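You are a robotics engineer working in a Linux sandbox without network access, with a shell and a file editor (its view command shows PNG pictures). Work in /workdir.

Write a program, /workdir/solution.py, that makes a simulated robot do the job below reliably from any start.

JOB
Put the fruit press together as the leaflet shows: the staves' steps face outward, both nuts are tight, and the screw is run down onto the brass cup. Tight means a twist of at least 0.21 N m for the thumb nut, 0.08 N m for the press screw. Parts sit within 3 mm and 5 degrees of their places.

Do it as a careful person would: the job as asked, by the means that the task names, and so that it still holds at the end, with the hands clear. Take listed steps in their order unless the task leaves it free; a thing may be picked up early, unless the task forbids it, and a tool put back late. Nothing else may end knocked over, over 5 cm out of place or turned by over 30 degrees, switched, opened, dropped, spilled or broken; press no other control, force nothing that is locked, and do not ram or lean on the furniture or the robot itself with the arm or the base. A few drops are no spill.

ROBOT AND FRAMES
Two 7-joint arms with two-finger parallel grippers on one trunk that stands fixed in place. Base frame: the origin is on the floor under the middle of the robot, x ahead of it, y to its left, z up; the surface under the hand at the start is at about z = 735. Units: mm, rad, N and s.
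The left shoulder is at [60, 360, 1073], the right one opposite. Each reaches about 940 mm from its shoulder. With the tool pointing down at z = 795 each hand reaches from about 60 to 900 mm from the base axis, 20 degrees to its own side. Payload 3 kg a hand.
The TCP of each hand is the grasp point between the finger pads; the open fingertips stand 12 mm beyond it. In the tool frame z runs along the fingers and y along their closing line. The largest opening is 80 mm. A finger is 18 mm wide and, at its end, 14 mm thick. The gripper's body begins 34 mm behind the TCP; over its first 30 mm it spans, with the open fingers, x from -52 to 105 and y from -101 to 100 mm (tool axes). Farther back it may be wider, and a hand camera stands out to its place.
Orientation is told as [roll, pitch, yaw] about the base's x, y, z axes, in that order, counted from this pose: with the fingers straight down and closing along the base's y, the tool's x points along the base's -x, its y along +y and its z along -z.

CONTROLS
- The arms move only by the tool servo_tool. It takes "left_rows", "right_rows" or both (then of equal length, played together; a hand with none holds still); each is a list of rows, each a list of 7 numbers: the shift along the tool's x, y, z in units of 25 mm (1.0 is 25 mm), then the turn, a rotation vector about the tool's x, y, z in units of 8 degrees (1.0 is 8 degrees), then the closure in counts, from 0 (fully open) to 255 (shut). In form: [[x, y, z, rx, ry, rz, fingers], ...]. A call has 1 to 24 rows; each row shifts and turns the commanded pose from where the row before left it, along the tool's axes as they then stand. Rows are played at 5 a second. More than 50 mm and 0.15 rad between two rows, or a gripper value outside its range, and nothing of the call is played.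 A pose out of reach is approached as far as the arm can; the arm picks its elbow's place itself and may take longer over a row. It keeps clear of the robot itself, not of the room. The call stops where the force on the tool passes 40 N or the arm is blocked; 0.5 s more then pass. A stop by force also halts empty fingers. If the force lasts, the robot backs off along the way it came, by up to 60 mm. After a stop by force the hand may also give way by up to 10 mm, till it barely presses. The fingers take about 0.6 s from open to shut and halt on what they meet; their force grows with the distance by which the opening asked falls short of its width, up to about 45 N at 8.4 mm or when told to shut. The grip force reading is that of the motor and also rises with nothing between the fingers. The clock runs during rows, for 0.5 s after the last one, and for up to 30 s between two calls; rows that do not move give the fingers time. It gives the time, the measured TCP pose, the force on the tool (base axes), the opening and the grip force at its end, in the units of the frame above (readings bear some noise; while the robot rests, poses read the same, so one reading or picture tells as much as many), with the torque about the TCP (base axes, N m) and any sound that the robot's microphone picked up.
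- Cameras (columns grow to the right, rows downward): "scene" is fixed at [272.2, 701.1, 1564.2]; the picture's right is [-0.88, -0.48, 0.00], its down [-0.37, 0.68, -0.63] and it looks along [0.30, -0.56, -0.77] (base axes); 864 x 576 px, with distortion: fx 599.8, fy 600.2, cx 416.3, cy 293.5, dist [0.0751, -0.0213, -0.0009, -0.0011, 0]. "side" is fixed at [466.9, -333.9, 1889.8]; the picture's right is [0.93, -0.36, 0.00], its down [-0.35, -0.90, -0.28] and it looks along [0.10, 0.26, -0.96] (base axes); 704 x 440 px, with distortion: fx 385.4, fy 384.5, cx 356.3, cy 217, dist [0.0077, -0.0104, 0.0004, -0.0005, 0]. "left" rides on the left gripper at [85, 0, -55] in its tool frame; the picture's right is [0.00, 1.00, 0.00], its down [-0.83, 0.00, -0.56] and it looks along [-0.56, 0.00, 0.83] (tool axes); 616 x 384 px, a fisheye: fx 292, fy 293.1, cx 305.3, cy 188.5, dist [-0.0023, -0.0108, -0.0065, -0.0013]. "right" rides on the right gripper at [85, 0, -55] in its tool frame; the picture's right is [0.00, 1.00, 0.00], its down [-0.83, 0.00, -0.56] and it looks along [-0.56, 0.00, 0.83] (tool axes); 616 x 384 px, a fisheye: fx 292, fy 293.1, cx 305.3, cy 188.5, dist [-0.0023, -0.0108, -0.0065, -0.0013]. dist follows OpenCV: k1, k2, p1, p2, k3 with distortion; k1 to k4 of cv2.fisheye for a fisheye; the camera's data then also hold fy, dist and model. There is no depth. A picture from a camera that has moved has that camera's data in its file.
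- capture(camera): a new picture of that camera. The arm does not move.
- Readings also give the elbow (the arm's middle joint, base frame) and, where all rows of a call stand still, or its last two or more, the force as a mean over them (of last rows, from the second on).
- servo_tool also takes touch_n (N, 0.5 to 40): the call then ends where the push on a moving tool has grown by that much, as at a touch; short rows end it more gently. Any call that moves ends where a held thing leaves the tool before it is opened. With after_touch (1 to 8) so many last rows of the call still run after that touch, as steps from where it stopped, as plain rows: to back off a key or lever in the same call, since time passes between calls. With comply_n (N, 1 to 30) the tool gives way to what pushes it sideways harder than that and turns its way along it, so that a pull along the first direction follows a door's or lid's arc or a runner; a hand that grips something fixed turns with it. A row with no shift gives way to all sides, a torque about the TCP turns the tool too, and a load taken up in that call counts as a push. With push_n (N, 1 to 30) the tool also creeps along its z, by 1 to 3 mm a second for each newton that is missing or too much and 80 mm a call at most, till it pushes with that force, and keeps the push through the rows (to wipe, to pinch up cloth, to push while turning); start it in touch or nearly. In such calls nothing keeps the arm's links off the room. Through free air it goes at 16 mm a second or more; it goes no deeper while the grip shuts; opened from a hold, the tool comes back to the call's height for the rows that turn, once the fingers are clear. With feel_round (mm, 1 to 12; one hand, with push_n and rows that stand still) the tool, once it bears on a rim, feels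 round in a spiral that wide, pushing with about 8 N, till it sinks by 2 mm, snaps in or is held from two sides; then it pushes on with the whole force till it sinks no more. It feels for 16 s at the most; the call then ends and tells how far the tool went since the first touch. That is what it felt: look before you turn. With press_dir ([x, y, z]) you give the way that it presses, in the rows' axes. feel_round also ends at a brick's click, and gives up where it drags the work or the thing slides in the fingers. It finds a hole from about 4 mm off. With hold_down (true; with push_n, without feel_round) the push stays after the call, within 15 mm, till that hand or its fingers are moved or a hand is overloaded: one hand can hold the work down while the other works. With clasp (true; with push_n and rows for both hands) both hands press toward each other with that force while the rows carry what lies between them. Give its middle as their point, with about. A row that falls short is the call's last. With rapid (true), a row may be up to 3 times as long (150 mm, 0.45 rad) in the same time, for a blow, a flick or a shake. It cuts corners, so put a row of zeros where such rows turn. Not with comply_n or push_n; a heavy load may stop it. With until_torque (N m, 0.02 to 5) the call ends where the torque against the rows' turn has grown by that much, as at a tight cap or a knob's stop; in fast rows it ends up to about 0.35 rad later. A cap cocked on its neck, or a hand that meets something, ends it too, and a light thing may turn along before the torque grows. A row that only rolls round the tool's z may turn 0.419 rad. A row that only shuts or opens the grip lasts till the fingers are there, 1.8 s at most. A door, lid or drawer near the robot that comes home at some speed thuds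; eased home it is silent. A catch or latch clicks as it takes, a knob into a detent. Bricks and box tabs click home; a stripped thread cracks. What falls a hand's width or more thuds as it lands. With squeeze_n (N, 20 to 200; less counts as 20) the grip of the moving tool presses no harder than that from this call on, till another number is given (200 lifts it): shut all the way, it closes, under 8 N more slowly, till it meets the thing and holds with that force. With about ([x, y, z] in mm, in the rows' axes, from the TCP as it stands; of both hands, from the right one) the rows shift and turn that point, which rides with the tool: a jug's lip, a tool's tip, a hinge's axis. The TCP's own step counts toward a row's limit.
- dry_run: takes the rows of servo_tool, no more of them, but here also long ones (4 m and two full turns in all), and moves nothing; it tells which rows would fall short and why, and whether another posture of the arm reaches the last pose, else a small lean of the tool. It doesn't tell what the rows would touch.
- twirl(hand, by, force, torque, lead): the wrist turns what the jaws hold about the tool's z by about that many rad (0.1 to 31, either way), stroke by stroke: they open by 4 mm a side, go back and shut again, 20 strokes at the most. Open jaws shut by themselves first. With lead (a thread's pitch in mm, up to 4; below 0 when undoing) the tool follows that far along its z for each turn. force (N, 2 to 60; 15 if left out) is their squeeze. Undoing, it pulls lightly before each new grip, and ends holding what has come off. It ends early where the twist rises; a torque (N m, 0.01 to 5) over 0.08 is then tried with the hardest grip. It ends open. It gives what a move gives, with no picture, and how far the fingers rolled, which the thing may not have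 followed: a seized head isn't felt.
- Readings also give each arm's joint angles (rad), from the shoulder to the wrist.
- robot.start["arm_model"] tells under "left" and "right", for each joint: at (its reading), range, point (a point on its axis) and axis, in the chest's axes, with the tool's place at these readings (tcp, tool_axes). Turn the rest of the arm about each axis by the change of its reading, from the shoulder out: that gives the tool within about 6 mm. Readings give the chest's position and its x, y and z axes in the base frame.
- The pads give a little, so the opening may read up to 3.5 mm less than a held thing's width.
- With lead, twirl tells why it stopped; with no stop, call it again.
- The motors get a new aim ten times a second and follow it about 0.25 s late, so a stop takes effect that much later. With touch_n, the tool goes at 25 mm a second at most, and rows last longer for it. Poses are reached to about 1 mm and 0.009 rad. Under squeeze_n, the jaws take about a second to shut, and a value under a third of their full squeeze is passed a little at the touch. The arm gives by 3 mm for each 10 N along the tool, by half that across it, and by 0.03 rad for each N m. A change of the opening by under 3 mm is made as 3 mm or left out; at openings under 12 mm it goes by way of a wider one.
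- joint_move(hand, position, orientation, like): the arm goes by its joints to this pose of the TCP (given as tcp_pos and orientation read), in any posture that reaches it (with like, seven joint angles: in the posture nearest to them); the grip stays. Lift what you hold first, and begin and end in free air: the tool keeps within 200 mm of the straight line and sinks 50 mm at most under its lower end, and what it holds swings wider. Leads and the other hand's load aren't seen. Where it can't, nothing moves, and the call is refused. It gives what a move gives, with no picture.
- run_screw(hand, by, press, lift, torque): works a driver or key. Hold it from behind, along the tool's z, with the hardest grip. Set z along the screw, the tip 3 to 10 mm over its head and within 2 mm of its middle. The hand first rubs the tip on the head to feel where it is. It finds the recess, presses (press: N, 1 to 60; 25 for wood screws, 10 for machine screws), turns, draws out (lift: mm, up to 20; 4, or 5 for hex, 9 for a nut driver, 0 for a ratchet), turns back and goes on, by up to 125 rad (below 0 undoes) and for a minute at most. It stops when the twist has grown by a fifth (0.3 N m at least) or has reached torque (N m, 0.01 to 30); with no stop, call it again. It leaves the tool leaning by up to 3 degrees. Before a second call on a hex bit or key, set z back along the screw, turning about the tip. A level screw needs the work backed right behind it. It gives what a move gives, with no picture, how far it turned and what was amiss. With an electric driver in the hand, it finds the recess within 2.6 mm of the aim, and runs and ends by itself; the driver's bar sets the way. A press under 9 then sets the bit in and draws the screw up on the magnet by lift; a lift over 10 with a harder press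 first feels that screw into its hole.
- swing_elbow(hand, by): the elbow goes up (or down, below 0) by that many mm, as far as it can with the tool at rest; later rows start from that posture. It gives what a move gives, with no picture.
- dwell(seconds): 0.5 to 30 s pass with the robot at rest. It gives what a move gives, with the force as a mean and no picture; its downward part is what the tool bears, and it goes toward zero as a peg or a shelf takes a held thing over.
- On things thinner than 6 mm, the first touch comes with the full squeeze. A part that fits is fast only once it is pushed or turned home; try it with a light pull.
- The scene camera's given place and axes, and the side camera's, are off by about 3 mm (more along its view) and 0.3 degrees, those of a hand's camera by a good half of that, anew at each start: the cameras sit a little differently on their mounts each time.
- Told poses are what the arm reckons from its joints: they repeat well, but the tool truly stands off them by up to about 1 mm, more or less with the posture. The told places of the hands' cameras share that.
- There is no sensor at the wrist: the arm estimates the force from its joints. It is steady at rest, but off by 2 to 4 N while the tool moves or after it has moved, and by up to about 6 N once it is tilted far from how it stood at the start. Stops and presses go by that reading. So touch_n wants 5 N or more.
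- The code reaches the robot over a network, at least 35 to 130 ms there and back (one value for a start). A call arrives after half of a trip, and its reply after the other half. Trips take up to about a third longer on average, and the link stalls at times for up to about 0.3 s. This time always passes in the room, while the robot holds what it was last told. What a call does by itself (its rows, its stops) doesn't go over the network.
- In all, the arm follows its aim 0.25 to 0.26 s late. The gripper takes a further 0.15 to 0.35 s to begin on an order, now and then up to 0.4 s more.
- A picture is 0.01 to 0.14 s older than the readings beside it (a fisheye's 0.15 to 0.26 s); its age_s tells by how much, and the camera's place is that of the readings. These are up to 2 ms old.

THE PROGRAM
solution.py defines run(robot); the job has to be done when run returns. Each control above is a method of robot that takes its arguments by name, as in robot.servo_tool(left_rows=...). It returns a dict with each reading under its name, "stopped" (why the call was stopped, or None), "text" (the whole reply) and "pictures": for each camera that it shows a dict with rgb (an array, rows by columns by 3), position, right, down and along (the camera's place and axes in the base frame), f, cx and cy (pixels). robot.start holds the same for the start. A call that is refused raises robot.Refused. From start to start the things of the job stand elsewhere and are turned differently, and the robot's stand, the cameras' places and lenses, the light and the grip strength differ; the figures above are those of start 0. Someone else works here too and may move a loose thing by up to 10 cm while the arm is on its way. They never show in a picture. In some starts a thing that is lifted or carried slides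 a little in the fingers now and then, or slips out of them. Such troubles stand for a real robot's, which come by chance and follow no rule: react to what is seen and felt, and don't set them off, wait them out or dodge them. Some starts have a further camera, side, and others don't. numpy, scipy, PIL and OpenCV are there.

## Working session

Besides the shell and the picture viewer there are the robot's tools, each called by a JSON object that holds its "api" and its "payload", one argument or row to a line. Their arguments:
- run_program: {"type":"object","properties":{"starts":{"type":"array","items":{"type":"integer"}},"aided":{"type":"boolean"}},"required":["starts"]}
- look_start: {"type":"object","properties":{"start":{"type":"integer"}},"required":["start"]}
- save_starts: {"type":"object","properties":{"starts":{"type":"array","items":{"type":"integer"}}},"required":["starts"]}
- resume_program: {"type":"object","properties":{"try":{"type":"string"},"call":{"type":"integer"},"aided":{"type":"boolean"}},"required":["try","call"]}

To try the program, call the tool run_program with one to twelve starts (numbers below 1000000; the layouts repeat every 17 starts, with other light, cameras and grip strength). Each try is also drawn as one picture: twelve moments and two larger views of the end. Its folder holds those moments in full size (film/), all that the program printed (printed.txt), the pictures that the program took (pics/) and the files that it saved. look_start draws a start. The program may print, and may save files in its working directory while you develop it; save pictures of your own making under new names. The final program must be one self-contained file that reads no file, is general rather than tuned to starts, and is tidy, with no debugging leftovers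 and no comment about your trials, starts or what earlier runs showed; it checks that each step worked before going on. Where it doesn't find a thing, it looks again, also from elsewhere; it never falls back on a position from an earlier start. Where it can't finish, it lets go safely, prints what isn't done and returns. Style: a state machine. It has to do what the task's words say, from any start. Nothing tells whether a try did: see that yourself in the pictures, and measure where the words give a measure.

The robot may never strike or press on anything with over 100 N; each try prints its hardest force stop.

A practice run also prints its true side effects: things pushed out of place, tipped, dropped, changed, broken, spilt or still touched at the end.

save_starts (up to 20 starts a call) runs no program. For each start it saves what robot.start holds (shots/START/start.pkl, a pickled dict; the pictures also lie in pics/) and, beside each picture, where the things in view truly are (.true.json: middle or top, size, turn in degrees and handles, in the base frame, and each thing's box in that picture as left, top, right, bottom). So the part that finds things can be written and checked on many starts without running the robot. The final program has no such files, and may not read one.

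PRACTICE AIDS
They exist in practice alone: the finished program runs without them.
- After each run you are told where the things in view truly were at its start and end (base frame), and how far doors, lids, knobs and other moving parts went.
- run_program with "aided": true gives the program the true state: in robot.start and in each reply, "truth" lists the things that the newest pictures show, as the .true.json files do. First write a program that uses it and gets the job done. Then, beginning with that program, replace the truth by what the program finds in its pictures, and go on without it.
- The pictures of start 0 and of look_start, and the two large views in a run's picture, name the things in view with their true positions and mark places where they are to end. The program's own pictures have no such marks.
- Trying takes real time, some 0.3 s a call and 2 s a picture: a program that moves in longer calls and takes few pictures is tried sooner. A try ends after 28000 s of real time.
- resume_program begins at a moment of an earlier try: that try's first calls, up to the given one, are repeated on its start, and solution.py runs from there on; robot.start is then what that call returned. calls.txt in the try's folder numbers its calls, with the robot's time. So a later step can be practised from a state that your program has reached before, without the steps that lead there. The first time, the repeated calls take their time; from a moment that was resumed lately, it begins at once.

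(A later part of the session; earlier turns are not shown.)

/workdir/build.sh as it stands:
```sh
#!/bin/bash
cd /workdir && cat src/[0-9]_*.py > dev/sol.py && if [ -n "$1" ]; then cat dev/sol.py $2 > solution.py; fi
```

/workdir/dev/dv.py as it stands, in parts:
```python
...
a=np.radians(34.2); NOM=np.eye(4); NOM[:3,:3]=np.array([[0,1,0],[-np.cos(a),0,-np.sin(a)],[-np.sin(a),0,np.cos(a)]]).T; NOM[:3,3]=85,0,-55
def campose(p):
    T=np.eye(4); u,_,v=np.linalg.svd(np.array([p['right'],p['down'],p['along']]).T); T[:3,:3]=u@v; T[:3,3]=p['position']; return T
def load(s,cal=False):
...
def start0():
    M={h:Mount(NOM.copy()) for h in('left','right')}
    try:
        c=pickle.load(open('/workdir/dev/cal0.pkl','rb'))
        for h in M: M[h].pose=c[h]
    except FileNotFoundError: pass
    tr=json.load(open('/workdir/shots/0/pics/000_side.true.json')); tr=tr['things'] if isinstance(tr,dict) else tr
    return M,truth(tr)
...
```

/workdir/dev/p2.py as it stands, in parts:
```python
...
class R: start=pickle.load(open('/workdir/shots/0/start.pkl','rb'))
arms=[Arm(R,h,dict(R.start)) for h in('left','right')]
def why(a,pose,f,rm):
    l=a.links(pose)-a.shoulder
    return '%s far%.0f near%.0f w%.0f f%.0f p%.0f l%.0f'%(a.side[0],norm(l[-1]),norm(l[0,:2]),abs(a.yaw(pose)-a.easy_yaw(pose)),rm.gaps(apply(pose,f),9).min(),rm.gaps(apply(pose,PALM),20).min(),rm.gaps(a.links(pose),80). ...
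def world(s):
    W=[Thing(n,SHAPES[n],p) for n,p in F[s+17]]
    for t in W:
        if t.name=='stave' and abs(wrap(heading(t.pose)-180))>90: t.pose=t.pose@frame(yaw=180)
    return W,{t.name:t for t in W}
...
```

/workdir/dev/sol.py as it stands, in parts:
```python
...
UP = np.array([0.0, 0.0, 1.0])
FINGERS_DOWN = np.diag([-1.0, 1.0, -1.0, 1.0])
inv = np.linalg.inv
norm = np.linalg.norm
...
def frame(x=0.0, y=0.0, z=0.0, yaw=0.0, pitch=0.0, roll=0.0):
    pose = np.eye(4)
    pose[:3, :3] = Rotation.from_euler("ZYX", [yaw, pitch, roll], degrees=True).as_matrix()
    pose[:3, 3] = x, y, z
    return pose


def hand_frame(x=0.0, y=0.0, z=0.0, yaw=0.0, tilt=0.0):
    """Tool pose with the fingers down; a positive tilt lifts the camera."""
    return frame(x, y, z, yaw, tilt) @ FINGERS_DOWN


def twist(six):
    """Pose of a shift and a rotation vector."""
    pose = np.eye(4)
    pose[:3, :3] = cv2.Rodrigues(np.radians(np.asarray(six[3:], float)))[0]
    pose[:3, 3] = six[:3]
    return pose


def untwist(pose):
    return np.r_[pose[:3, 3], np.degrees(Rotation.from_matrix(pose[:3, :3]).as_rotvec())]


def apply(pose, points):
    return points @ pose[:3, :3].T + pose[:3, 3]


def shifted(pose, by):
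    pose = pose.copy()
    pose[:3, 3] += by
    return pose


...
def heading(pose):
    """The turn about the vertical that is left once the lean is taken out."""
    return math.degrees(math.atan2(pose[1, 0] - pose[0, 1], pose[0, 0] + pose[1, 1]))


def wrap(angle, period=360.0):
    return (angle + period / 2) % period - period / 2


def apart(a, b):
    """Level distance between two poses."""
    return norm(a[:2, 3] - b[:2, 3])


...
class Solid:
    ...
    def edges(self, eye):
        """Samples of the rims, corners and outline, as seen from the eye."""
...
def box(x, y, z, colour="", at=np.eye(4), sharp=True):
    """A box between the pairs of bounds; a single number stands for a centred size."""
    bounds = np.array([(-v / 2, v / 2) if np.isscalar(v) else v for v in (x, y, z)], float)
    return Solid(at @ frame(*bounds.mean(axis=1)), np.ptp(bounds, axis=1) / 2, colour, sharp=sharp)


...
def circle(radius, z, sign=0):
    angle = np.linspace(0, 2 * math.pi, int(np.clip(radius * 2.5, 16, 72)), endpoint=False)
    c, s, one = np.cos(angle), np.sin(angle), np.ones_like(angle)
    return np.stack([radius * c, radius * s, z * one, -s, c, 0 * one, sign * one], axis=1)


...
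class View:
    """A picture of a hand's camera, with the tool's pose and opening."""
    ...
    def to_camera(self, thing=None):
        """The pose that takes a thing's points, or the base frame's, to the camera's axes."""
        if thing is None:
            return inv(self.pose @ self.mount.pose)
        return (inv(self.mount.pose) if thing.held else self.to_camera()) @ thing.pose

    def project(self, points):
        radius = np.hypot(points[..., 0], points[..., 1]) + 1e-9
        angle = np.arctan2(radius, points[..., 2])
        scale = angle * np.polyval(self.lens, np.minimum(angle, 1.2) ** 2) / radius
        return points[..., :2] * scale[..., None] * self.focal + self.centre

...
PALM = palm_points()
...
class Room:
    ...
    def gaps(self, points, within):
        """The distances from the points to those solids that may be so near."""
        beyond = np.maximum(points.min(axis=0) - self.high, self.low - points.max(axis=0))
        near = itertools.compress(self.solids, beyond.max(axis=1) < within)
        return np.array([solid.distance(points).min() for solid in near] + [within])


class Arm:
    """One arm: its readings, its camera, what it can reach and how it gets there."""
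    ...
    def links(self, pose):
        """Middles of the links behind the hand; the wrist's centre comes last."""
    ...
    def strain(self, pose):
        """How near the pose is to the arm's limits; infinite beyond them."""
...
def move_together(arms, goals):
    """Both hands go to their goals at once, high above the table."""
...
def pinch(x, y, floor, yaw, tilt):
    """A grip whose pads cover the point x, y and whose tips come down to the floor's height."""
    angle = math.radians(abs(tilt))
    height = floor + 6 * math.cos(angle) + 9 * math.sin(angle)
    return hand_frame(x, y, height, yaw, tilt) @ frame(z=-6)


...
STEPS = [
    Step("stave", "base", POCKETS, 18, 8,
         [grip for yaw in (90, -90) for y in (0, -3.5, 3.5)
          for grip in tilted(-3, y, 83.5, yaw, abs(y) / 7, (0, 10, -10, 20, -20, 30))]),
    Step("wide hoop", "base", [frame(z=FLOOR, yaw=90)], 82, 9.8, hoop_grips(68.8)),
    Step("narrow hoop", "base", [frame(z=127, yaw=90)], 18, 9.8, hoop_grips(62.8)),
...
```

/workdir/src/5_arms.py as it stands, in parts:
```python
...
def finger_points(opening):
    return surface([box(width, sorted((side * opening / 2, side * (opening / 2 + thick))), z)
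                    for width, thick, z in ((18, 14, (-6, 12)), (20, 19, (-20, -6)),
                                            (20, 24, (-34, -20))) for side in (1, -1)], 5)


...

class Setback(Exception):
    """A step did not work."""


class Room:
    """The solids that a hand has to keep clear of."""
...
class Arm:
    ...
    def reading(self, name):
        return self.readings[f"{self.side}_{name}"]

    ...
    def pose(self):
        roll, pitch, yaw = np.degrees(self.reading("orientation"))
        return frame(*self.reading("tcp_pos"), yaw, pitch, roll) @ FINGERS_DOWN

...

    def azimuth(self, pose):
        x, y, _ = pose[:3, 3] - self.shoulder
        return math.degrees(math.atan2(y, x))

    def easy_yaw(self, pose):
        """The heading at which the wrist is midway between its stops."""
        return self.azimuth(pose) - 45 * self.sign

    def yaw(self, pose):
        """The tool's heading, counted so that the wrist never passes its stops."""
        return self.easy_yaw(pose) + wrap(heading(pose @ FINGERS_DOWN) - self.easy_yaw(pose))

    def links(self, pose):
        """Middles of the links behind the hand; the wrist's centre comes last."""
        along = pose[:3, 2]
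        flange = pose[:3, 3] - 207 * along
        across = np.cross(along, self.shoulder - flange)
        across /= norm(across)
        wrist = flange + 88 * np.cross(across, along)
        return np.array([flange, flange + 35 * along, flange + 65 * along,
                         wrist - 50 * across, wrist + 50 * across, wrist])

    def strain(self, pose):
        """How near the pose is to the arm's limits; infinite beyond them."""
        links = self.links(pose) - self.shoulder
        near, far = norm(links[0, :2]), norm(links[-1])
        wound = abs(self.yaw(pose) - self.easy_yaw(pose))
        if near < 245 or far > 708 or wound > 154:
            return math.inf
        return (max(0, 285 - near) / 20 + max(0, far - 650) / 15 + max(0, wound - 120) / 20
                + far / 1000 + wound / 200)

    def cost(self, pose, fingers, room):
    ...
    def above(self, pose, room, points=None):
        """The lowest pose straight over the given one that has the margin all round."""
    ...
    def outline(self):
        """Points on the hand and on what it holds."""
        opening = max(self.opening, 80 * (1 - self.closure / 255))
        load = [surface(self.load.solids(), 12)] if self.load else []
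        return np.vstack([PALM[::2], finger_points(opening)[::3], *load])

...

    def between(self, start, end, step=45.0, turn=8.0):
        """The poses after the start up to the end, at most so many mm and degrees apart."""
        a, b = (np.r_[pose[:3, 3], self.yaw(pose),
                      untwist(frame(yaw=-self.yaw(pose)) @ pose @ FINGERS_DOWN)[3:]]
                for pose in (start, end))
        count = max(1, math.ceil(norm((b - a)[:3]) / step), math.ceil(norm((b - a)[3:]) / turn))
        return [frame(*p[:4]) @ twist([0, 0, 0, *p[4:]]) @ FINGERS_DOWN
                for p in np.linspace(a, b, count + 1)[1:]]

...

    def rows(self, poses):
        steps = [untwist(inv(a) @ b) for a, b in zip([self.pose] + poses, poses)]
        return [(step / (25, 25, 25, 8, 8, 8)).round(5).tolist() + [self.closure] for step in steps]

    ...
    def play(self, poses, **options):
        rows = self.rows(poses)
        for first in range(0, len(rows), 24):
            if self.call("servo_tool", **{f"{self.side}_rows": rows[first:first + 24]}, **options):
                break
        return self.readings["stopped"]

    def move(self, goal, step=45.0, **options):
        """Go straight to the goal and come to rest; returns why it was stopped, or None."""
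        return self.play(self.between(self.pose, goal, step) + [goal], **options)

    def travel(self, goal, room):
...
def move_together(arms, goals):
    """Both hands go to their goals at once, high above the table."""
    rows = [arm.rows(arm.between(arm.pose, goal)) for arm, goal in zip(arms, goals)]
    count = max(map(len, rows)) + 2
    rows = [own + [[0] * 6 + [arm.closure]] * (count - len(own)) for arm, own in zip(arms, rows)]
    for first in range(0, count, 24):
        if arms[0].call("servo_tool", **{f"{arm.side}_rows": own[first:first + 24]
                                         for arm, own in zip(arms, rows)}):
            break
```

```bash
cd /workdir; python3 - <<'E'
p='src/5_arms.py'; s=open(p).read()
old=s[s.index("    def azimuth"):s.index("    def links")]
new='''    def easy_yaw(self, pose):
        """The heading at which the wrist is midway between its stops."""
        x, y, _ = pose[:3, 3] - self.shoulder
        return math.degrees(math.atan2(y, x)) - 45 * self.sign

    @property
    def wound(self):
        """How far the wrist stands turned from its middle."""
        return self.sign * (math.degrees(self.reading("joint angles")[6]) + 45)

'''
s=s.replace(old,new)
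s=s.replace('''        wound = abs(self.yaw(pose) - self.easy_yaw(pose))
        if near < 245 or far > 708 or wound > 154:
            return math.inf
        return (max(0, 285 - near) / 20 + max(0, far - 650) / 15 + max(0, wound - 120) / 20
                + far / 1000 + wound / 200)
''','''        wound = abs(wrap(heading(pose @ FINGERS_DOWN) - self.easy_yaw(pose)))
        if near < 245 or far > 715 or wound > 164 + (715 - far) / 2:
            return math.inf
        return (max(0, 285 - near) / 20 + (max(0, far - 650) / 30) ** 2
                + (max(0, wound - 120) / 35) ** 2 + far / 1000 + wound / 200)
''')
old=s[s.index("    def between"):s.index("    def rows")]
new='''    def ends(self, goal):
        """The stances here and at the goal, with headings that keep the wrist off its stops."""
        return (stance(self.pose, self.easy_yaw(self.pose) + self.wound),
                stance(goal, self.easy_yaw(goal) + np.clip(self.wound, -8, 8)))

    def route(self, goal, room):
        """Poses up from here, along the lowest arch over all in the way, and down to the goal."""
        start, end = self.ends(goal)
        track = np.vstack([start, between(start, end, 25, 10)])
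        points = self.outline()
        heights = np.array([self.above(pose_of(s), room, points)[2, 3] for s in track])
        needed = np.pad(np.where(heights > track[:, 2] + 0.01, heights, 0), 1)
        track[:, 2] = heights = np.max([needed[:-2], heights, needed[2:]], axis=0)
        corners = [0]
        while corners[-1] < len(track) - 1:
            rise = heights[corners[-1] + 1:] - heights[corners[-1]]
            slopes = rise / np.arange(1, len(rise) + 1)
            corners.append(corners[-1] + 1 + np.flatnonzero(slopes > slopes.max() - 0.01)[-1])
        stops = [start, *track[corners], end]
        return [pose_of(s) for a, b in zip(stops, stops[1:]) if norm(b - a) > 0.01
                for s in [*between(a, b), b]] + [goal]

'''
s=s.replace(old,new)
s=s.replace('''        return self.play(self.between(self.pose, goal, step) + [goal], **options)
''','''        return self.play(straight(self.pose, goal, step) + [goal], **options)
''')
s=s.replace('''    rows = [arm.rows(arm.between(arm.pose, goal)) for arm, goal in zip(arms, goals)]
''','''    rows = [arm.rows([pose_of(s) for s in between(*arm.ends(goal))])
            for arm, goal in zip(arms, goals)]
''')
s=s.replace('''class Setback(Exception):''','''def stance(pose, near):
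    """A tool pose as its place, its heading (counted from near that one) and its lean."""
    yaw = near + wrap(heading(pose @ FINGERS_DOWN) - near)
    return np.r_[pose[:3, 3], yaw, untwist(frame(yaw=-yaw) @ pose @ FINGERS_DOWN)[3:5]]


def pose_of(stance):
    return frame(*stance[:4]) @ twist([0, 0, 0, *stance[4:], 0]) @ FINGERS_DOWN


def between(start, end, step=45.0, turn=8.0):
    """The stances after the start up to the end, at most so many mm and degrees apart."""
    count = max(1, norm((end - start)[:3]) / step, norm((end - start)[3:]) / turn)
    return np.linspace(start, end, math.ceil(count) + 1)[1:]


def straight(start, end, step=45.0):
    """The poses on the shortest way from one pose to another."""
    start = stance(start, 0)
    return [pose_of(s) for s in between(start, stance(end, start[3]), step)]


class Setback(Exception):''')
open(p,'w').write(s)
E
./build.sh; cd dev; sed -i 's/abs(a.yaw(pose)-a.easy_yaw(pose))/abs(wrap(heading(pose@FINGERS_DOWN)-a.easy_yaw(pose)))/' p2.py; python3 p1.py; cat > p3.py <<'E'
from p2 import *
print(R.start['arm_model']['right']['range'][6],R.start['arm_model']['right']['axis'][6],[ (a.wound,-a.easy_yaw(a.pose)) for a in arms])
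W,N=world(6); t=N['cup']; rm=Room([x for x in W if x is not t])
for tilt in (20,30,-20):
  for y in range(0,360,45): print(tilt,y,why(arms[1],t.pose@pinch(0,0,2,y,tilt),finger_points(51),rm))
W,N=world(12); t=N['beam']; rm=Room([x for x in W if x is not t])
for tilt in (0,30,-30):
  for y in (0,180): print(tilt,y,why(arms[1],t.pose@pinch(-50,0,6,y,tilt),finger_points(46),rm),why(arms[1],t.pose@pinch(0,0,6,y,tilt),finger_points(46),rm))
E
python3 p3.py
```

```text
[ 0. -0.  0. -0. -0. -0.] 1228 520
0 sta rrrr-10r10rll-10l-10l-10/5 | wid l20/3 | nar l-10/1 | pla r/2 | cup r10/4 | bea r-20/1 | nut rr/1 | scr r/1 8s
1 sta rrr-10r10r10r-10rr20l-10r/4 | wid r20/1 | nar l-10/1 | pla r/1 | cup r/2 | bea r20/6 | nut rr/1 | scr r/1 8s
2 sta rrrr-10r-20ll-10l-20l-20r10/4 | wid l20/2 | nar l-10/1 | pla r/2 | cup r/3 | bea r/1 | nut rr-10/1 | scr r/1 7s
3 sta lll-10l10l20l10l-20r10r-10l-10/7 | wid l20/1 | nar l-10/1 | pla l-10/2 | cup l-10/3 | bea r-10/1 | nut rr-20/1 | scr r-10/3 6s
4 sta lll-10l10rr-10l-10lll/2 | wid l20/1 | nar l10/2 | pla l/2 | cup r10/7 | bea r10/1 | nut rr/1 | scr r/1 8s
5 sta rr-10r10r10ll-10l10rr-10r/4 | wid l20/1 | nar l10/1 | pla r/1 | cup r/2 | bea r/1 | nut rr/1 | scr r/1 8s
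6 sta lll-10l10l20r-10r10r-10l10l-20/3 | wid l20/1 | nar l10/1 | pla r/2 | cup r-10/5 | bea r/4 | nut rr/3 | scr r/1 7s
7 sta lllll-10l10l10ll-10l20/2 | wid l20/1 | nar l-10/1 | pla l/2 | cup r/3 | bea r/1 | nut rr/1 | scr r/1 8s
8 sta rrr-10r10r10r-10l-10l10rr/4 | wid l20/1 | nar l-10/1 | pla r/2 | cup r-10/3 | bea r10/1 | nut rr/1 | scr r/1 7s
9 sta llll-10ll10l-10l20l10l/3 | wid l20/1 | nar l10/2 | pla l/2 | cup r10/2 | bea r/4 | nut rr/1 | scr r/1 8s
10 sta lll-10l10l10ll-10ll20l/3 | wid l20/1 | nar l10/1 | pla l/2 | cup  NONE1/0 | bea r-10/1 | nut rl/1 | scr r/2 8s
11 sta lll-10l10l-10l10l20lll/2 | wid l20/1 | nar l10/1 | pla l/2 | cup r10/2 | bea r-20/1 | nut rr/1 | scr r/1 9s
12 sta rrrr-10r-20l-10lr-10r20r-10/4 | wid r20/2 | nar l-20/1 | pla r/2 | cup r/3 | bea  NONE1/0 | nut rr/1 | scr r/1 7s
13 sta lll-10l10l-10l10rlll/2 | wid l20/1 | nar l-10/1 | pla l/2 | cup r10/2 | bea r/1 | nut rr/1 | scr r/1 9s
14 sta ll-10l10l-10l20l10r-10rl-20l-10/4 | wid l20/1 | nar l10/1 | pla r/2 | cup r10/2 | bea r/1 | nut rr/1 | scr r/1 7s
15 sta lll-10l10l-10l10lrrl/2 | wid l20/1 | nar l10/1 | pla l/2 | cup r10/2 | bea r-20/1 | nut rr10/1 | scr r/1 8s
16 sta lll-10l10l-10rr-10r20rr/3 | wid r20/1 | nar l10/1 | pla r/2 | cup r10/2 | bea r/1 | nut rr/1 | scr r/1 8s
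[-3.64774, 2.07694] [0.0011, 0.0011, -1.0] [(66.7151004354582, 67.6064190223713), (-53.021409131831525, -54.947454961224324)]
20 0 r far815 near892 w60 f9 p20 l32
20 45 r far808 near885 w15 f9 p9 l32
20 90 r far765 near843 w30 f9 p-4 l32
20 135 r far714 near788 w75 f9 p17 l32
20 180 r far686 near751 w120 f9 p20 l15
20 225 r far692 near759 w165 f9 p-1 l27
20 270 r far729 near805 w150 f9 p-0 l32
20 315 r far781 near860 w105 f9 p-0 l32
30 0 r far853 near925 w60 f9 p18 l24
30 45 r far843 near915 w15 f9 p-1 l32
30 90 r far779 near855 w30 f9 p-5 l32
30 135 r far705 near774 w75 f9 p4 l30
30 180 r far667 near719 w120 f9 p9 l-12
30 225 r far674 near731 w165 f9 p-3 l5
30 270 r far727 near800 w150 f9 p-0 l32
30 315 r far804 near879 w105 f9 p-2 l32
-20 0 r far686 near751 w60 f9 p-9 l15
-20 45 r far692 near759 w15 f9 p-1 l27
-20 90 r far729 near805 w30 f9 p-0 l32
-20 135 r far781 near860 w75 f9 p-0 l32
-20 180 r far815 near892 w120 f9 p-6 l32
-20 225 r far808 near885 w165 f9 p-2 l32
-20 270 r far765 near843 w150 f9 p-4 l32
-20 315 r far714 near788 w105 f9 p-1 l32
0 0 r far712 near791 w44 f9 p-2 l-9 r far714 near793 w41 f9 p-2 l-26
0 180 r far712 near791 w136 f9 p-2 l-9 r far714 near793 w139 f9 p-2 l-26
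30 0 r far723 near799 w44 f9 p-6 l-43 r far732 near808 w41 f9 p-5 l-14
30 180 r far721 near797 w135 f9 p-2 l32 r far717 near792 w139 f9 p-2 l32
-30 0 r far721 near797 w45 f9 p-2 l32 r far717 near792 w41 f9 p-2 l32
-30 180 r far723 near799 w136 f9 p-6 l-43 r far732 near808 w139 f9 p-5 l-14
```

```bash
cd /workdir/dev; cat > p3.py <<'E'
from p2 import *
W,N=world(10); t=N['cup']
for st in STEPS[:4]:
    for x,se in zip([w for w in W if w.name==st.name],st.seats): x.pose=N['base'].pose@se
rm=Room([x for x in W if x is not t])
for tilt in (15,20,25,30):
  for y in range(135,226,15): print(tilt,y,why(arms[0],t.pose@pinch(0,0,2,y,tilt),finger_points(51),rm),'|',why(arms[1],t.pose@pinch(0,0,2,y,tilt),finger_points(51),rm))
E
python3 p3.py
```

```text
15 135 l far713 near784 w156 f9 p-1 l2 | r far758 near835 w63 f9 p-1 l6
15 150 l far710 near780 w141 f9 p-1 l0 | r far747 near822 w78 f9 p-1 l2
15 165 l far710 near780 w126 f9 p-2 l-2 | r far737 near811 w93 f9 p-2 l-3
15 180 l far714 near785 w111 f9 p-1 l-3 | r far730 near802 w109 f9 p-1 l-9
15 195 l far720 near793 w96 f9 p-0 l-11 | r far726 near797 w124 f9 p-0 l-9
15 210 l far729 near804 w81 f9 p-1 l-17 | r far726 near796 w139 f9 p-1 l-13
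15 225 l far740 near817 w66 f9 p-4 l-16 | r far728 near799 w154 f9 p-4 l-12
20 135 l far701 near767 w156 f9 p-2 l-9 | r far755 near831 w63 f9 p-2 l2
20 150 l far698 near762 w141 f9 p-4 l-10 | r far740 near813 w78 f9 p-4 l-5
20 165 l far698 near763 w126 f9 p-3 l-13 | r far728 near798 w93 f9 p-3 l-16
20 180 l far702 near769 w111 f9 p-4 l-17 | r far719 near786 w108 f9 p-4 l-23
20 195 l far710 near780 w96 f9 p-2 l-19 | r far714 near780 w124 f9 p-2 l-22
20 210 l far722 near794 w81 f9 p-4 l-28 | r far713 near778 w139 f9 p-4 l-27
20 225 l far736 near812 w66 f8 p-4 l-29 | r far716 near782 w154 f8 p-4 l-26
25 135 l far691 near751 w156 f9 p-2 l-21 | r far752 near827 w63 f9 p-2 l-5
25 150 l far687 near745 w141 f9 p-7 l-20 | r far734 near805 w78 f9 p-7 l-11
25 165 l far687 near746 w126 f9 p-5 l-23 | r far719 near786 w93 f9 p-5 l-27
25 180 l far692 near754 w111 f9 p-6 l-31 | r far709 near771 w108 f9 p-6 l-39
25 195 l far702 near767 w96 f9 p-2 l-28 | r far704 near763 w124 f9 p-2 l-32
25 210 l far715 near785 w81 f9 p-6 l-36 | r far702 near761 w139 f9 p-6 l-39
25 225 l far733 near807 w66 f6 p-7 l-41 | r far706 near766 w154 f6 p-7 l-39
30 135 l far682 near736 w156 f9 p-6 l-35 | r far750 near823 w63 f9 p-6 l-16
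30 150 l far678 near729 w141 f9 p-8 l-29 | r far729 near797 w78 f9 p-8 l-23
30 165 l far679 near730 w126 f9 p-8 l-31 | r far712 near774 w93 f9 p-8 l-42
30 180 l far684 near739 w111 f9 p-8 l-44 | r far701 near757 w108 f9 p-8 l-49
30 195 l far694 near755 w96 f9 p-5 l-41 | r far695 near747 w124 f9 p-5 l-33
30 210 l far710 near777 w81 f8 p-9 l-34 | r far694 near745 w139 f8 p-9 l-40
30 225 l far731 near803 w66 f6 p-9 l-49 | r far697 near751 w154 f6 p-9 l-52
```

```bash
cd /workdir/dev; ls ../runs/015_start0/film | head -20; cat > k2.py <<'E'
from dv import *
arms=None
ims=[]
for s in (3,5,7,10,12,14):
    st=pickle.load(open(f'/workdir/shots/{s}/start.pkl','rb'))
    class R: start=st
    p=st['pictures']['scene']; T=inv(campose(p)); K=np.array([[p['f'],0,p['cx']],[0,p['fy'],p['cy']],[0,0,1]])
    a=Arm(R,'left',dict(st)); a2=Arm(R,'right',dict(st))
    pr=lambda P: cv2.projectPoints(apply(T,P),np.zeros(3),np.zeros(3),K,np.array(p['dist'],float))[0][:,0]
    a=min((a,a2),key=lambda a:norm(pr(a.links(a.pose)[1:2])[0]-[432,288]))
    c=pr(a.links(a.pose)[2:3])[0]; k=2.0; M=np.array([[k,0,250-k*c[0]],[0,k,220-k*c[1]]])
    im=cv2.warpAffine(p['rgb'][:,:,::-1].copy(),M,(500,500),flags=cv2.INTER_CUBIC)
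    for q in pr(apply(a.pose,PALM))[::3]@M[:,:2].T+M[:,2]: cv2.circle(im,(int(q[0]),int(q[1])),1,(0,200,0),-1)
    for P in a.links(a.pose):
        q=pr(P[None])[0]@M[:,:2].T+M[:,2]; cv2.circle(im,(int(q[0]),int(q[1])),int(k*p['f']*48/apply(T,P)[2]),(0,0,255),1)
    ims.append(im)
cv2.imwrite('/workdir/out/a.png',np.vstack([np.hstack(ims[:3]),np.hstack(ims[3:])]))
E
python3 k2.py
```

```text
00_0s.png
01_5s.png
02_11s.png
03_18s.png
04_23s.png
05_32s.png
06_37s.png
07_43s.png
08_50s.png
09_56s.png
10_61s.png
11_64s.png
```

View /workdir/out/a.png

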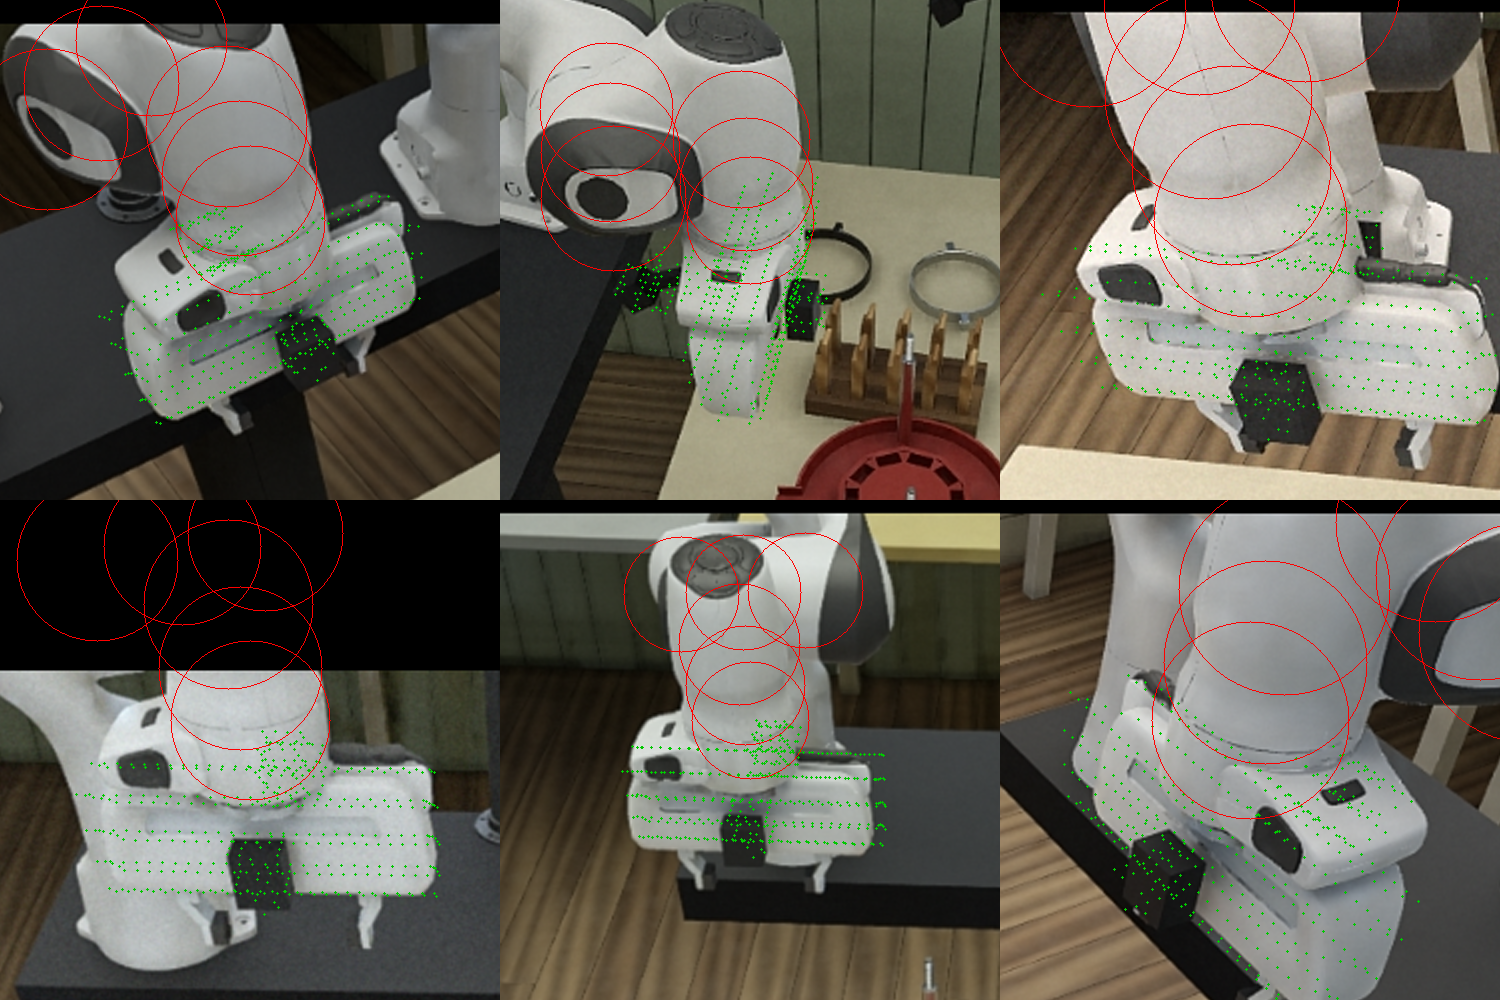

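```bash
cd /workdir/dev; cat > p3.py <<'E'
from p2 import *
for s in (10,6,4):
 for full in (0,1):
  W,N=world(s); t=N['cup']
  if full:
    for st in STEPS[:4]:
        for x,se in zip([w for w in W if w.name==st.name],st.seats): x.pose=N['base'].pose@se
  rm=Room([x for x in W if x is not t]); res=[]
  for a in arms:
   for fl in (2,6,9):
    for tilt in (-25,-20,-15,-10,-5,0,5,8,10,12,15,20,25):
     for y in np.arange(0,360,7.5):
      p=t.pose@pinch(0,0,fl,y,tilt)
      if max(a.strain(p),a.strain(shifted(p,110*UP)))<99:
        res.append((min(rm.gaps(apply(p,PALM),20).min(),rm.gaps(a.links(p),80).min()-46),fl,tilt,y,why(a,p,finger_points(51),rm)))
  res.sort(reverse=True); print(s,full)
  for fl in (2,6,9): print('   ',[r[1:] for r in res if r[1]==fl][:2])
E
python3 p3.py | sed 's/np.float64//g'
```

```text
10 0
    [(2, 15, (142.5), 'l far711 near781 w148 f9 p-1 l22'), (2, 15, (135.0), 'l far713 near784 w156 f9 p-1 l27')]
    [(6, 20, (165.0), 'l far697 near763 w126 f9 p-0 l7'), (6, 15, (135.0), 'l far712 near784 w156 f9 p-1 l27')]
    [(9, 15, (135.0), 'l far711 near784 w156 f9 p-0 l28'), (9, 15, (180.0), 'l far712 near785 w111 f9 p-1 l-3')]
10 1
    [(2, 15, (142.5), 'l far711 near781 w148 f9 p-1 l1'), (2, 15, (135.0), 'l far713 near784 w156 f9 p-1 l2')]
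    [(6, 15, (135.0), 'l far712 near784 w156 f9 p-1 l6'), (6, 15, (150.0), 'l far709 near780 w141 f9 p-1 l4')]
    [(9, 15, (135.0), 'l far711 near784 w156 f9 p-0 l9'), (9, 15, (180.0), 'l far712 near785 w111 f9 p-1 l-3')]
6 0
    [(2, 25, (142.5), 'r far701 near770 w82 f9 p20 l32'), (2, 20, (172.5), 'r far688 near755 w112 f9 p20 l19')]
    [(6, 25, (142.5), 'r far700 near770 w82 f9 p20 l32'), (6, 20, (172.5), 'r far688 near755 w112 f9 p20 l20')]
    [(9, 25, (150.0), 'r far692 near761 w90 f9 p20 l31'), (9, 25, (142.5), 'r far699 near770 w82 f9 p20 l32')]
6 1
    [(2, 10, (202.5), 'r far711 near785 w142 f9 p20 l19'), (2, 10, (195.0), 'r far710 near784 w135 f9 p20 l17')]
    [(6, 10, (202.5), 'r far710 near785 w142 f9 p20 l23'), (6, 10, (195.0), 'r far710 near784 w135 f9 p20 l20')]
    [(9, 12, (202.5), 'r far704 near777 w142 f9 p20 l21'), (9, 12, (195.0), 'r far703 near777 w135 f9 p20 l18')]
4 0
    [(2, 12, (127.5), 'r far714 near791 w63 f9 p20 l17'), (2, 5, (150.0), 'r far714 near791 w85 f9 p20 l17')]
    [(6, 10, (127.5), 'r far715 near793 w63 f9 p20 l19'), (6, 5, (142.5), 'r far715 near793 w78 f9 p20 l19')]
    [(9, 10, (127.5), 'r far714 near793 w63 f9 p20 l19'), (9, 5, (150.0), 'r far713 near791 w85 f9 p20 l18')]
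4 1
    [(2, 5, (150.0), 'r far714 near791 w85 f9 p20 l17'), (2, 8, (135.0), 'r far714 near791 w70 f9 p20 l16')]
    [(6, 10, (127.5), 'r far715 near793 w63 f9 p20 l19'), (6, 5, (142.5), 'r far715 near793 w78 f9 p20 l19')]
    [(9, 10, (127.5), 'r far714 near793 w63 f9 p20 l19'), (9, 5, (150.0), 'r far713 near791 w85 f9 p20 l18')]
```

```bash
cd /workdir; cat > dev/t2.py <<'E'
import pickle
def run(robot):
    rd=dict(robot.start); L,R=[Arm(robot,h,rd) for h in('left','right')]
    out=[]
    # left hand turned on its side looks at the right hand
    move_together([L,R],[hand_frame(520,230,1120,90,0),hand_frame(520,-130,1150,0,0)])
    move_together([L,R],[hand_frame(520,130,1100,-90,0),hand_frame(520,-130,1150,0,0)])
    for yaw in (0,25,-25):
      for tl,y,z in ((50,110,1130),):
        g=hand_frame(550,y+90,z,90,tl)
        move_together([L,R],[g,hand_frame(520,-130,1150,yaw,0)])
        p=robot.capture(camera='left')['pictures']['left']; out.append((p,L.pose,R.pose)); print(rd['stopped'])
    pickle.dump(out,open('d.pkl','wb'))
E
./build.sh 1 dev/t2.py
```

```text
(no output)
```

{"api": "run_program", "payload": {
  "starts": [0]
}}

```text
start 0: the program ran to its end; ended at 21 s after 10 calls; force stops 0; side effects: none; picture: runs/016_start0/film.png
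truly, at the start (base frame, mm): press base middle [581.0, -112.0, 837.0], turned 177.0 degrees; stave middle [487.0, 129.0, 793.0], turned -93.0 degrees; stave middle [485.0, 78.0, 793.0], turned -93.0 degrees; stave middle [529.0, 127.0, 793.0], turned -93.0 degrees; stave middle [527.0, 76.0, 793.0], turned -93.0 degrees; stave middle [571.0, 125.0, 793.0], turned -93.0 degrees; stave middle [568.0, 74.0, 793.0], turned -93.0 degrees; stave middle [613.0, 123.0, 793.0], turned -93.0 degrees; stave middle [610.0, 72.0, 793.0], turned -93.0 degrees; stave middle [655.0, 121.0, 793.0], turned -93.0 degrees; stave middle [652.0, 69.0, 793.0], turned -93.0 degrees; wide hoop middle [578.0, 395.0, 743.0], turned 106.0 degrees; narrow hoop middle [853.0, 285.0, 743.0], turned 122.0 degrees; pressing plate middle [505.0, -325.0, 771.0], turned -95.0 degrees; thrust cup middle [610.0, -289.0, 743.0], turned -116.0 degrees; press beam middle [754.0, -402.0, 748.0], turned -72.0 degrees
truly, at the end (base frame, mm): press base middle [581.0, -112.0, 837.0], turned 177.0 degrees; stave middle [487.0, 129.0, 793.0], turned -93.0 degrees; stave middle [485.0, 78.0, 793.0], turned -93.0 degrees; stave middle [529.0, 127.0, 793.0], turned -93.0 degrees; stave middle [527.0, 76.0, 793.0], turned -93.0 degrees; stave middle [571.0, 125.0, 793.0], turned -93.0 degrees; stave middle [568.0, 74.0, 793.0], turned -93.0 degrees; stave middle [613.0, 123.0, 793.0], turned -93.0 degrees; stave middle [610.0, 72.0, 793.0], turned -93.0 degrees; stave middle [655.0, 121.0, 793.0], turned -93.0 degrees; stave middle [652.0, 69.0, 793.0], turned -93.0 degrees; wide hoop middle [578.0, 395.0, 743.0], turned 106.0 degrees; narrow hoop middle [853.0, 285.0, 743.0], turned 122.0 degrees; pressing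 plate middle [505.0, -325.0, 771.0], turned -95.0 degrees; thrust cup middle [610.0, -289.0, 743.0], turned -116.0 degrees; press beam middle [754.0, -402.0, 748.0], turned -72.0 degrees
None
None
None
```

```bash
cd /workdir/dev; cat > k3.py <<'E'
from dv import *
M,_=start0(); ims=[]
for p,l,r in pickle.load(open('/workdir/runs/016_start0/d.pkl','rb')):
    v=View(p,l,M['left'],80); T=v.to_camera()@r; pr=lambda P:v.project(apply(T,np.array(P,float)))
    c=pr([[-20,0,-50]])[0]; k=4; A=np.array([[k,0,300-k*c[0]],[0,k,300-k*c[1]]])
    im=cv2.warpAffine((255*(p['rgb'][:,:,::-1]/255)**0.6).astype(np.uint8),A,(600,600),flags=cv2.INTER_CUBIC)
    for q in pr(box((-52,-30),30,(-85,-45)).edges(np.zeros(3))[:,:3])@A[:,:2].T+A[:,2]: cv2.circle(im,(int(q[0]),int(q[1])),1,(0,255,0),-1)
    for q in pr(box(40,204,(-36,-34)).edges(np.zeros(3))[:,:3])@A[:,:2].T+A[:,2]: cv2.circle(im,(int(q[0]),int(q[1])),1,(0,0,255),-1)
    ims.append(im); print(inv(T)[:3,3])
cv2.imwrite('/workdir/out/a.png',np.hstack(ims))
E
python3 k3.py
```

```text
[-32.93 315.24 -78.68]
[-162.59  271.63  -81.38]
[105.01 298.41 -80.64]
```

View /workdir/out/a.png

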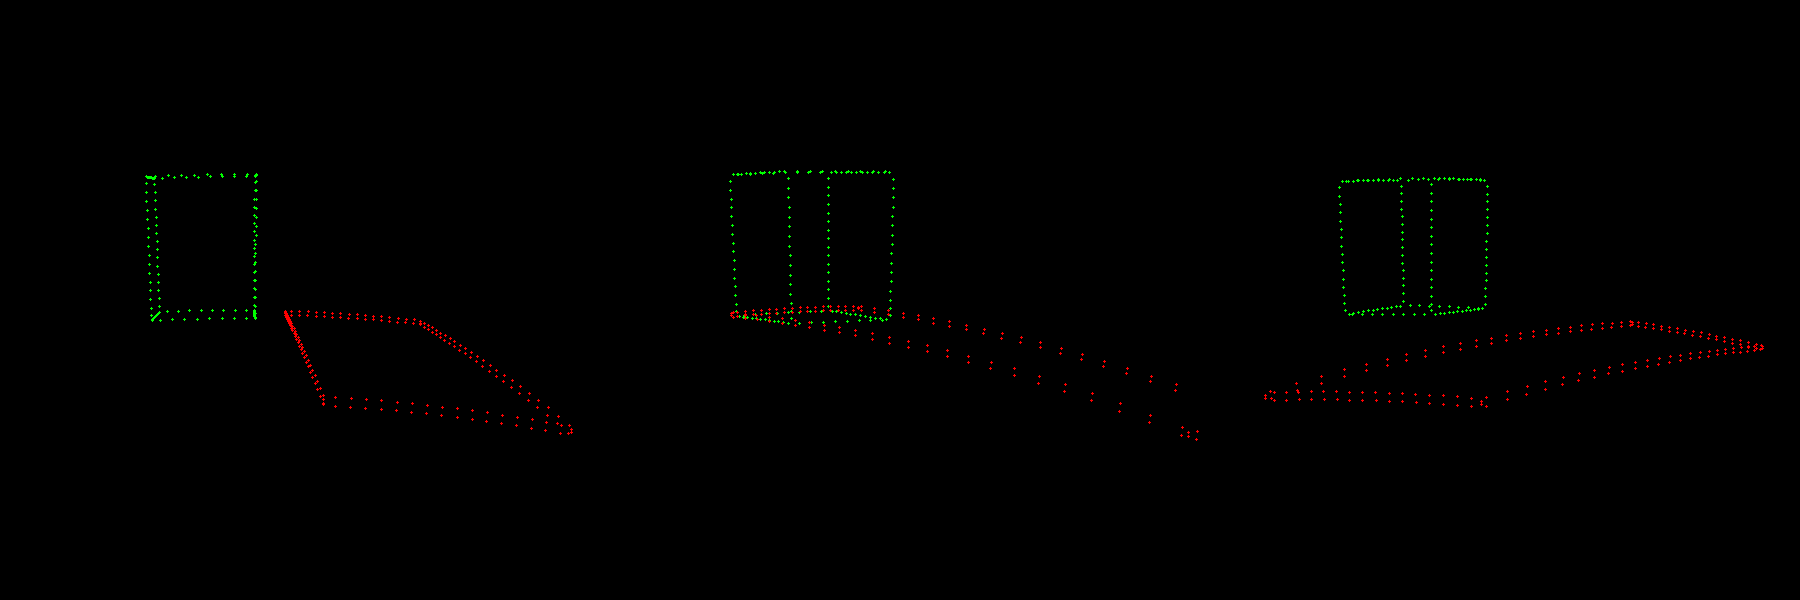

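```bash
cd /workdir; cat > dev/t2.py <<'E'
import pickle
def run(robot):
    rd=dict(robot.start); L,R=[Arm(robot,h,rd) for h in('left','right')]
    out=[]
    g=hand_frame(555,110,1130,-90,-35)
    move_together([L,R],[shifted(g,[0,80,0]),hand_frame(520,-130,1100,0,0)])
    for yaw in (0,40,80):
        move_together([L,R],[g,hand_frame(520,-60,1100,yaw,0)])
        p=robot.capture(camera='left')['pictures']['left']; out.append((p,L.pose,R.pose)); print(rd['stopped'])
    pickle.dump(out,open('d.pkl','wb'))
E
./build.sh 1 dev/t2.py; sed -i 's/016_/017_/' dev/k3.py
```

```text
(no output)
```

{"api": "run_program", "payload": {
  "starts": [0]
}}

```text
start 0: the program ran to its end; ended at 10 s after 7 calls; force stops 0; side effects: none; picture: runs/017_start0/film.png
truly, at the start (base frame, mm): press base middle [581.0, -112.0, 837.0], turned 177.0 degrees; stave middle [487.0, 129.0, 793.0], turned -93.0 degrees; stave middle [485.0, 78.0, 793.0], turned -93.0 degrees; stave middle [529.0, 127.0, 793.0], turned -93.0 degrees; stave middle [527.0, 76.0, 793.0], turned -93.0 degrees; stave middle [571.0, 125.0, 793.0], turned -93.0 degrees; stave middle [568.0, 74.0, 793.0], turned -93.0 degrees; stave middle [613.0, 123.0, 793.0], turned -93.0 degrees; stave middle [610.0, 72.0, 793.0], turned -93.0 degrees; stave middle [655.0, 121.0, 793.0], turned -93.0 degrees; stave middle [652.0, 69.0, 793.0], turned -93.0 degrees; wide hoop middle [578.0, 395.0, 743.0], turned 106.0 degrees; narrow hoop middle [853.0, 285.0, 743.0], turned 122.0 degrees; pressing plate middle [505.0, -325.0, 771.0], turned -95.0 degrees; thrust cup middle [610.0, -289.0, 743.0], turned -116.0 degrees; press beam middle [754.0, -402.0, 748.0], turned -72.0 degrees
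truly, at the end (base frame, mm): press base middle [581.0, -112.0, 837.0], turned 177.0 degrees; stave middle [487.0, 129.0, 793.0], turned -93.0 degrees; stave middle [485.0, 78.0, 793.0], turned -93.0 degrees; stave middle [529.0, 127.0, 793.0], turned -93.0 degrees; stave middle [527.0, 76.0, 793.0], turned -93.0 degrees; stave middle [571.0, 125.0, 793.0], turned -93.0 degrees; stave middle [568.0, 74.0, 793.0], turned -93.0 degrees; stave middle [613.0, 123.0, 793.0], turned -93.0 degrees; stave middle [610.0, 72.0, 793.0], turned -93.0 degrees; stave middle [655.0, 121.0, 793.0], turned -93.0 degrees; stave middle [652.0, 69.0, 793.0], turned -93.0 degrees; wide hoop middle [578.0, 395.0, 743.0], turned 106.0 degrees; narrow hoop middle [853.0, 285.0, 743.0], turned 122.0 degrees; pressing plate middle [505.0, -325.0, 771.0], turned -95.0 degrees; thrust cup middle [610.0, -289.0, 743.0], turned -116.0 degrees; press beam middle [754.0, -402.0, 748.0], turned -72.0 degrees
None
None
None
```

```bash
cd /workdir/dev; python3 k3.py
```

```text
[-33.55 269.5  -24.83]
[-199.14  185.31  -25.29]
[-271.44   14.36  -24.86]
```

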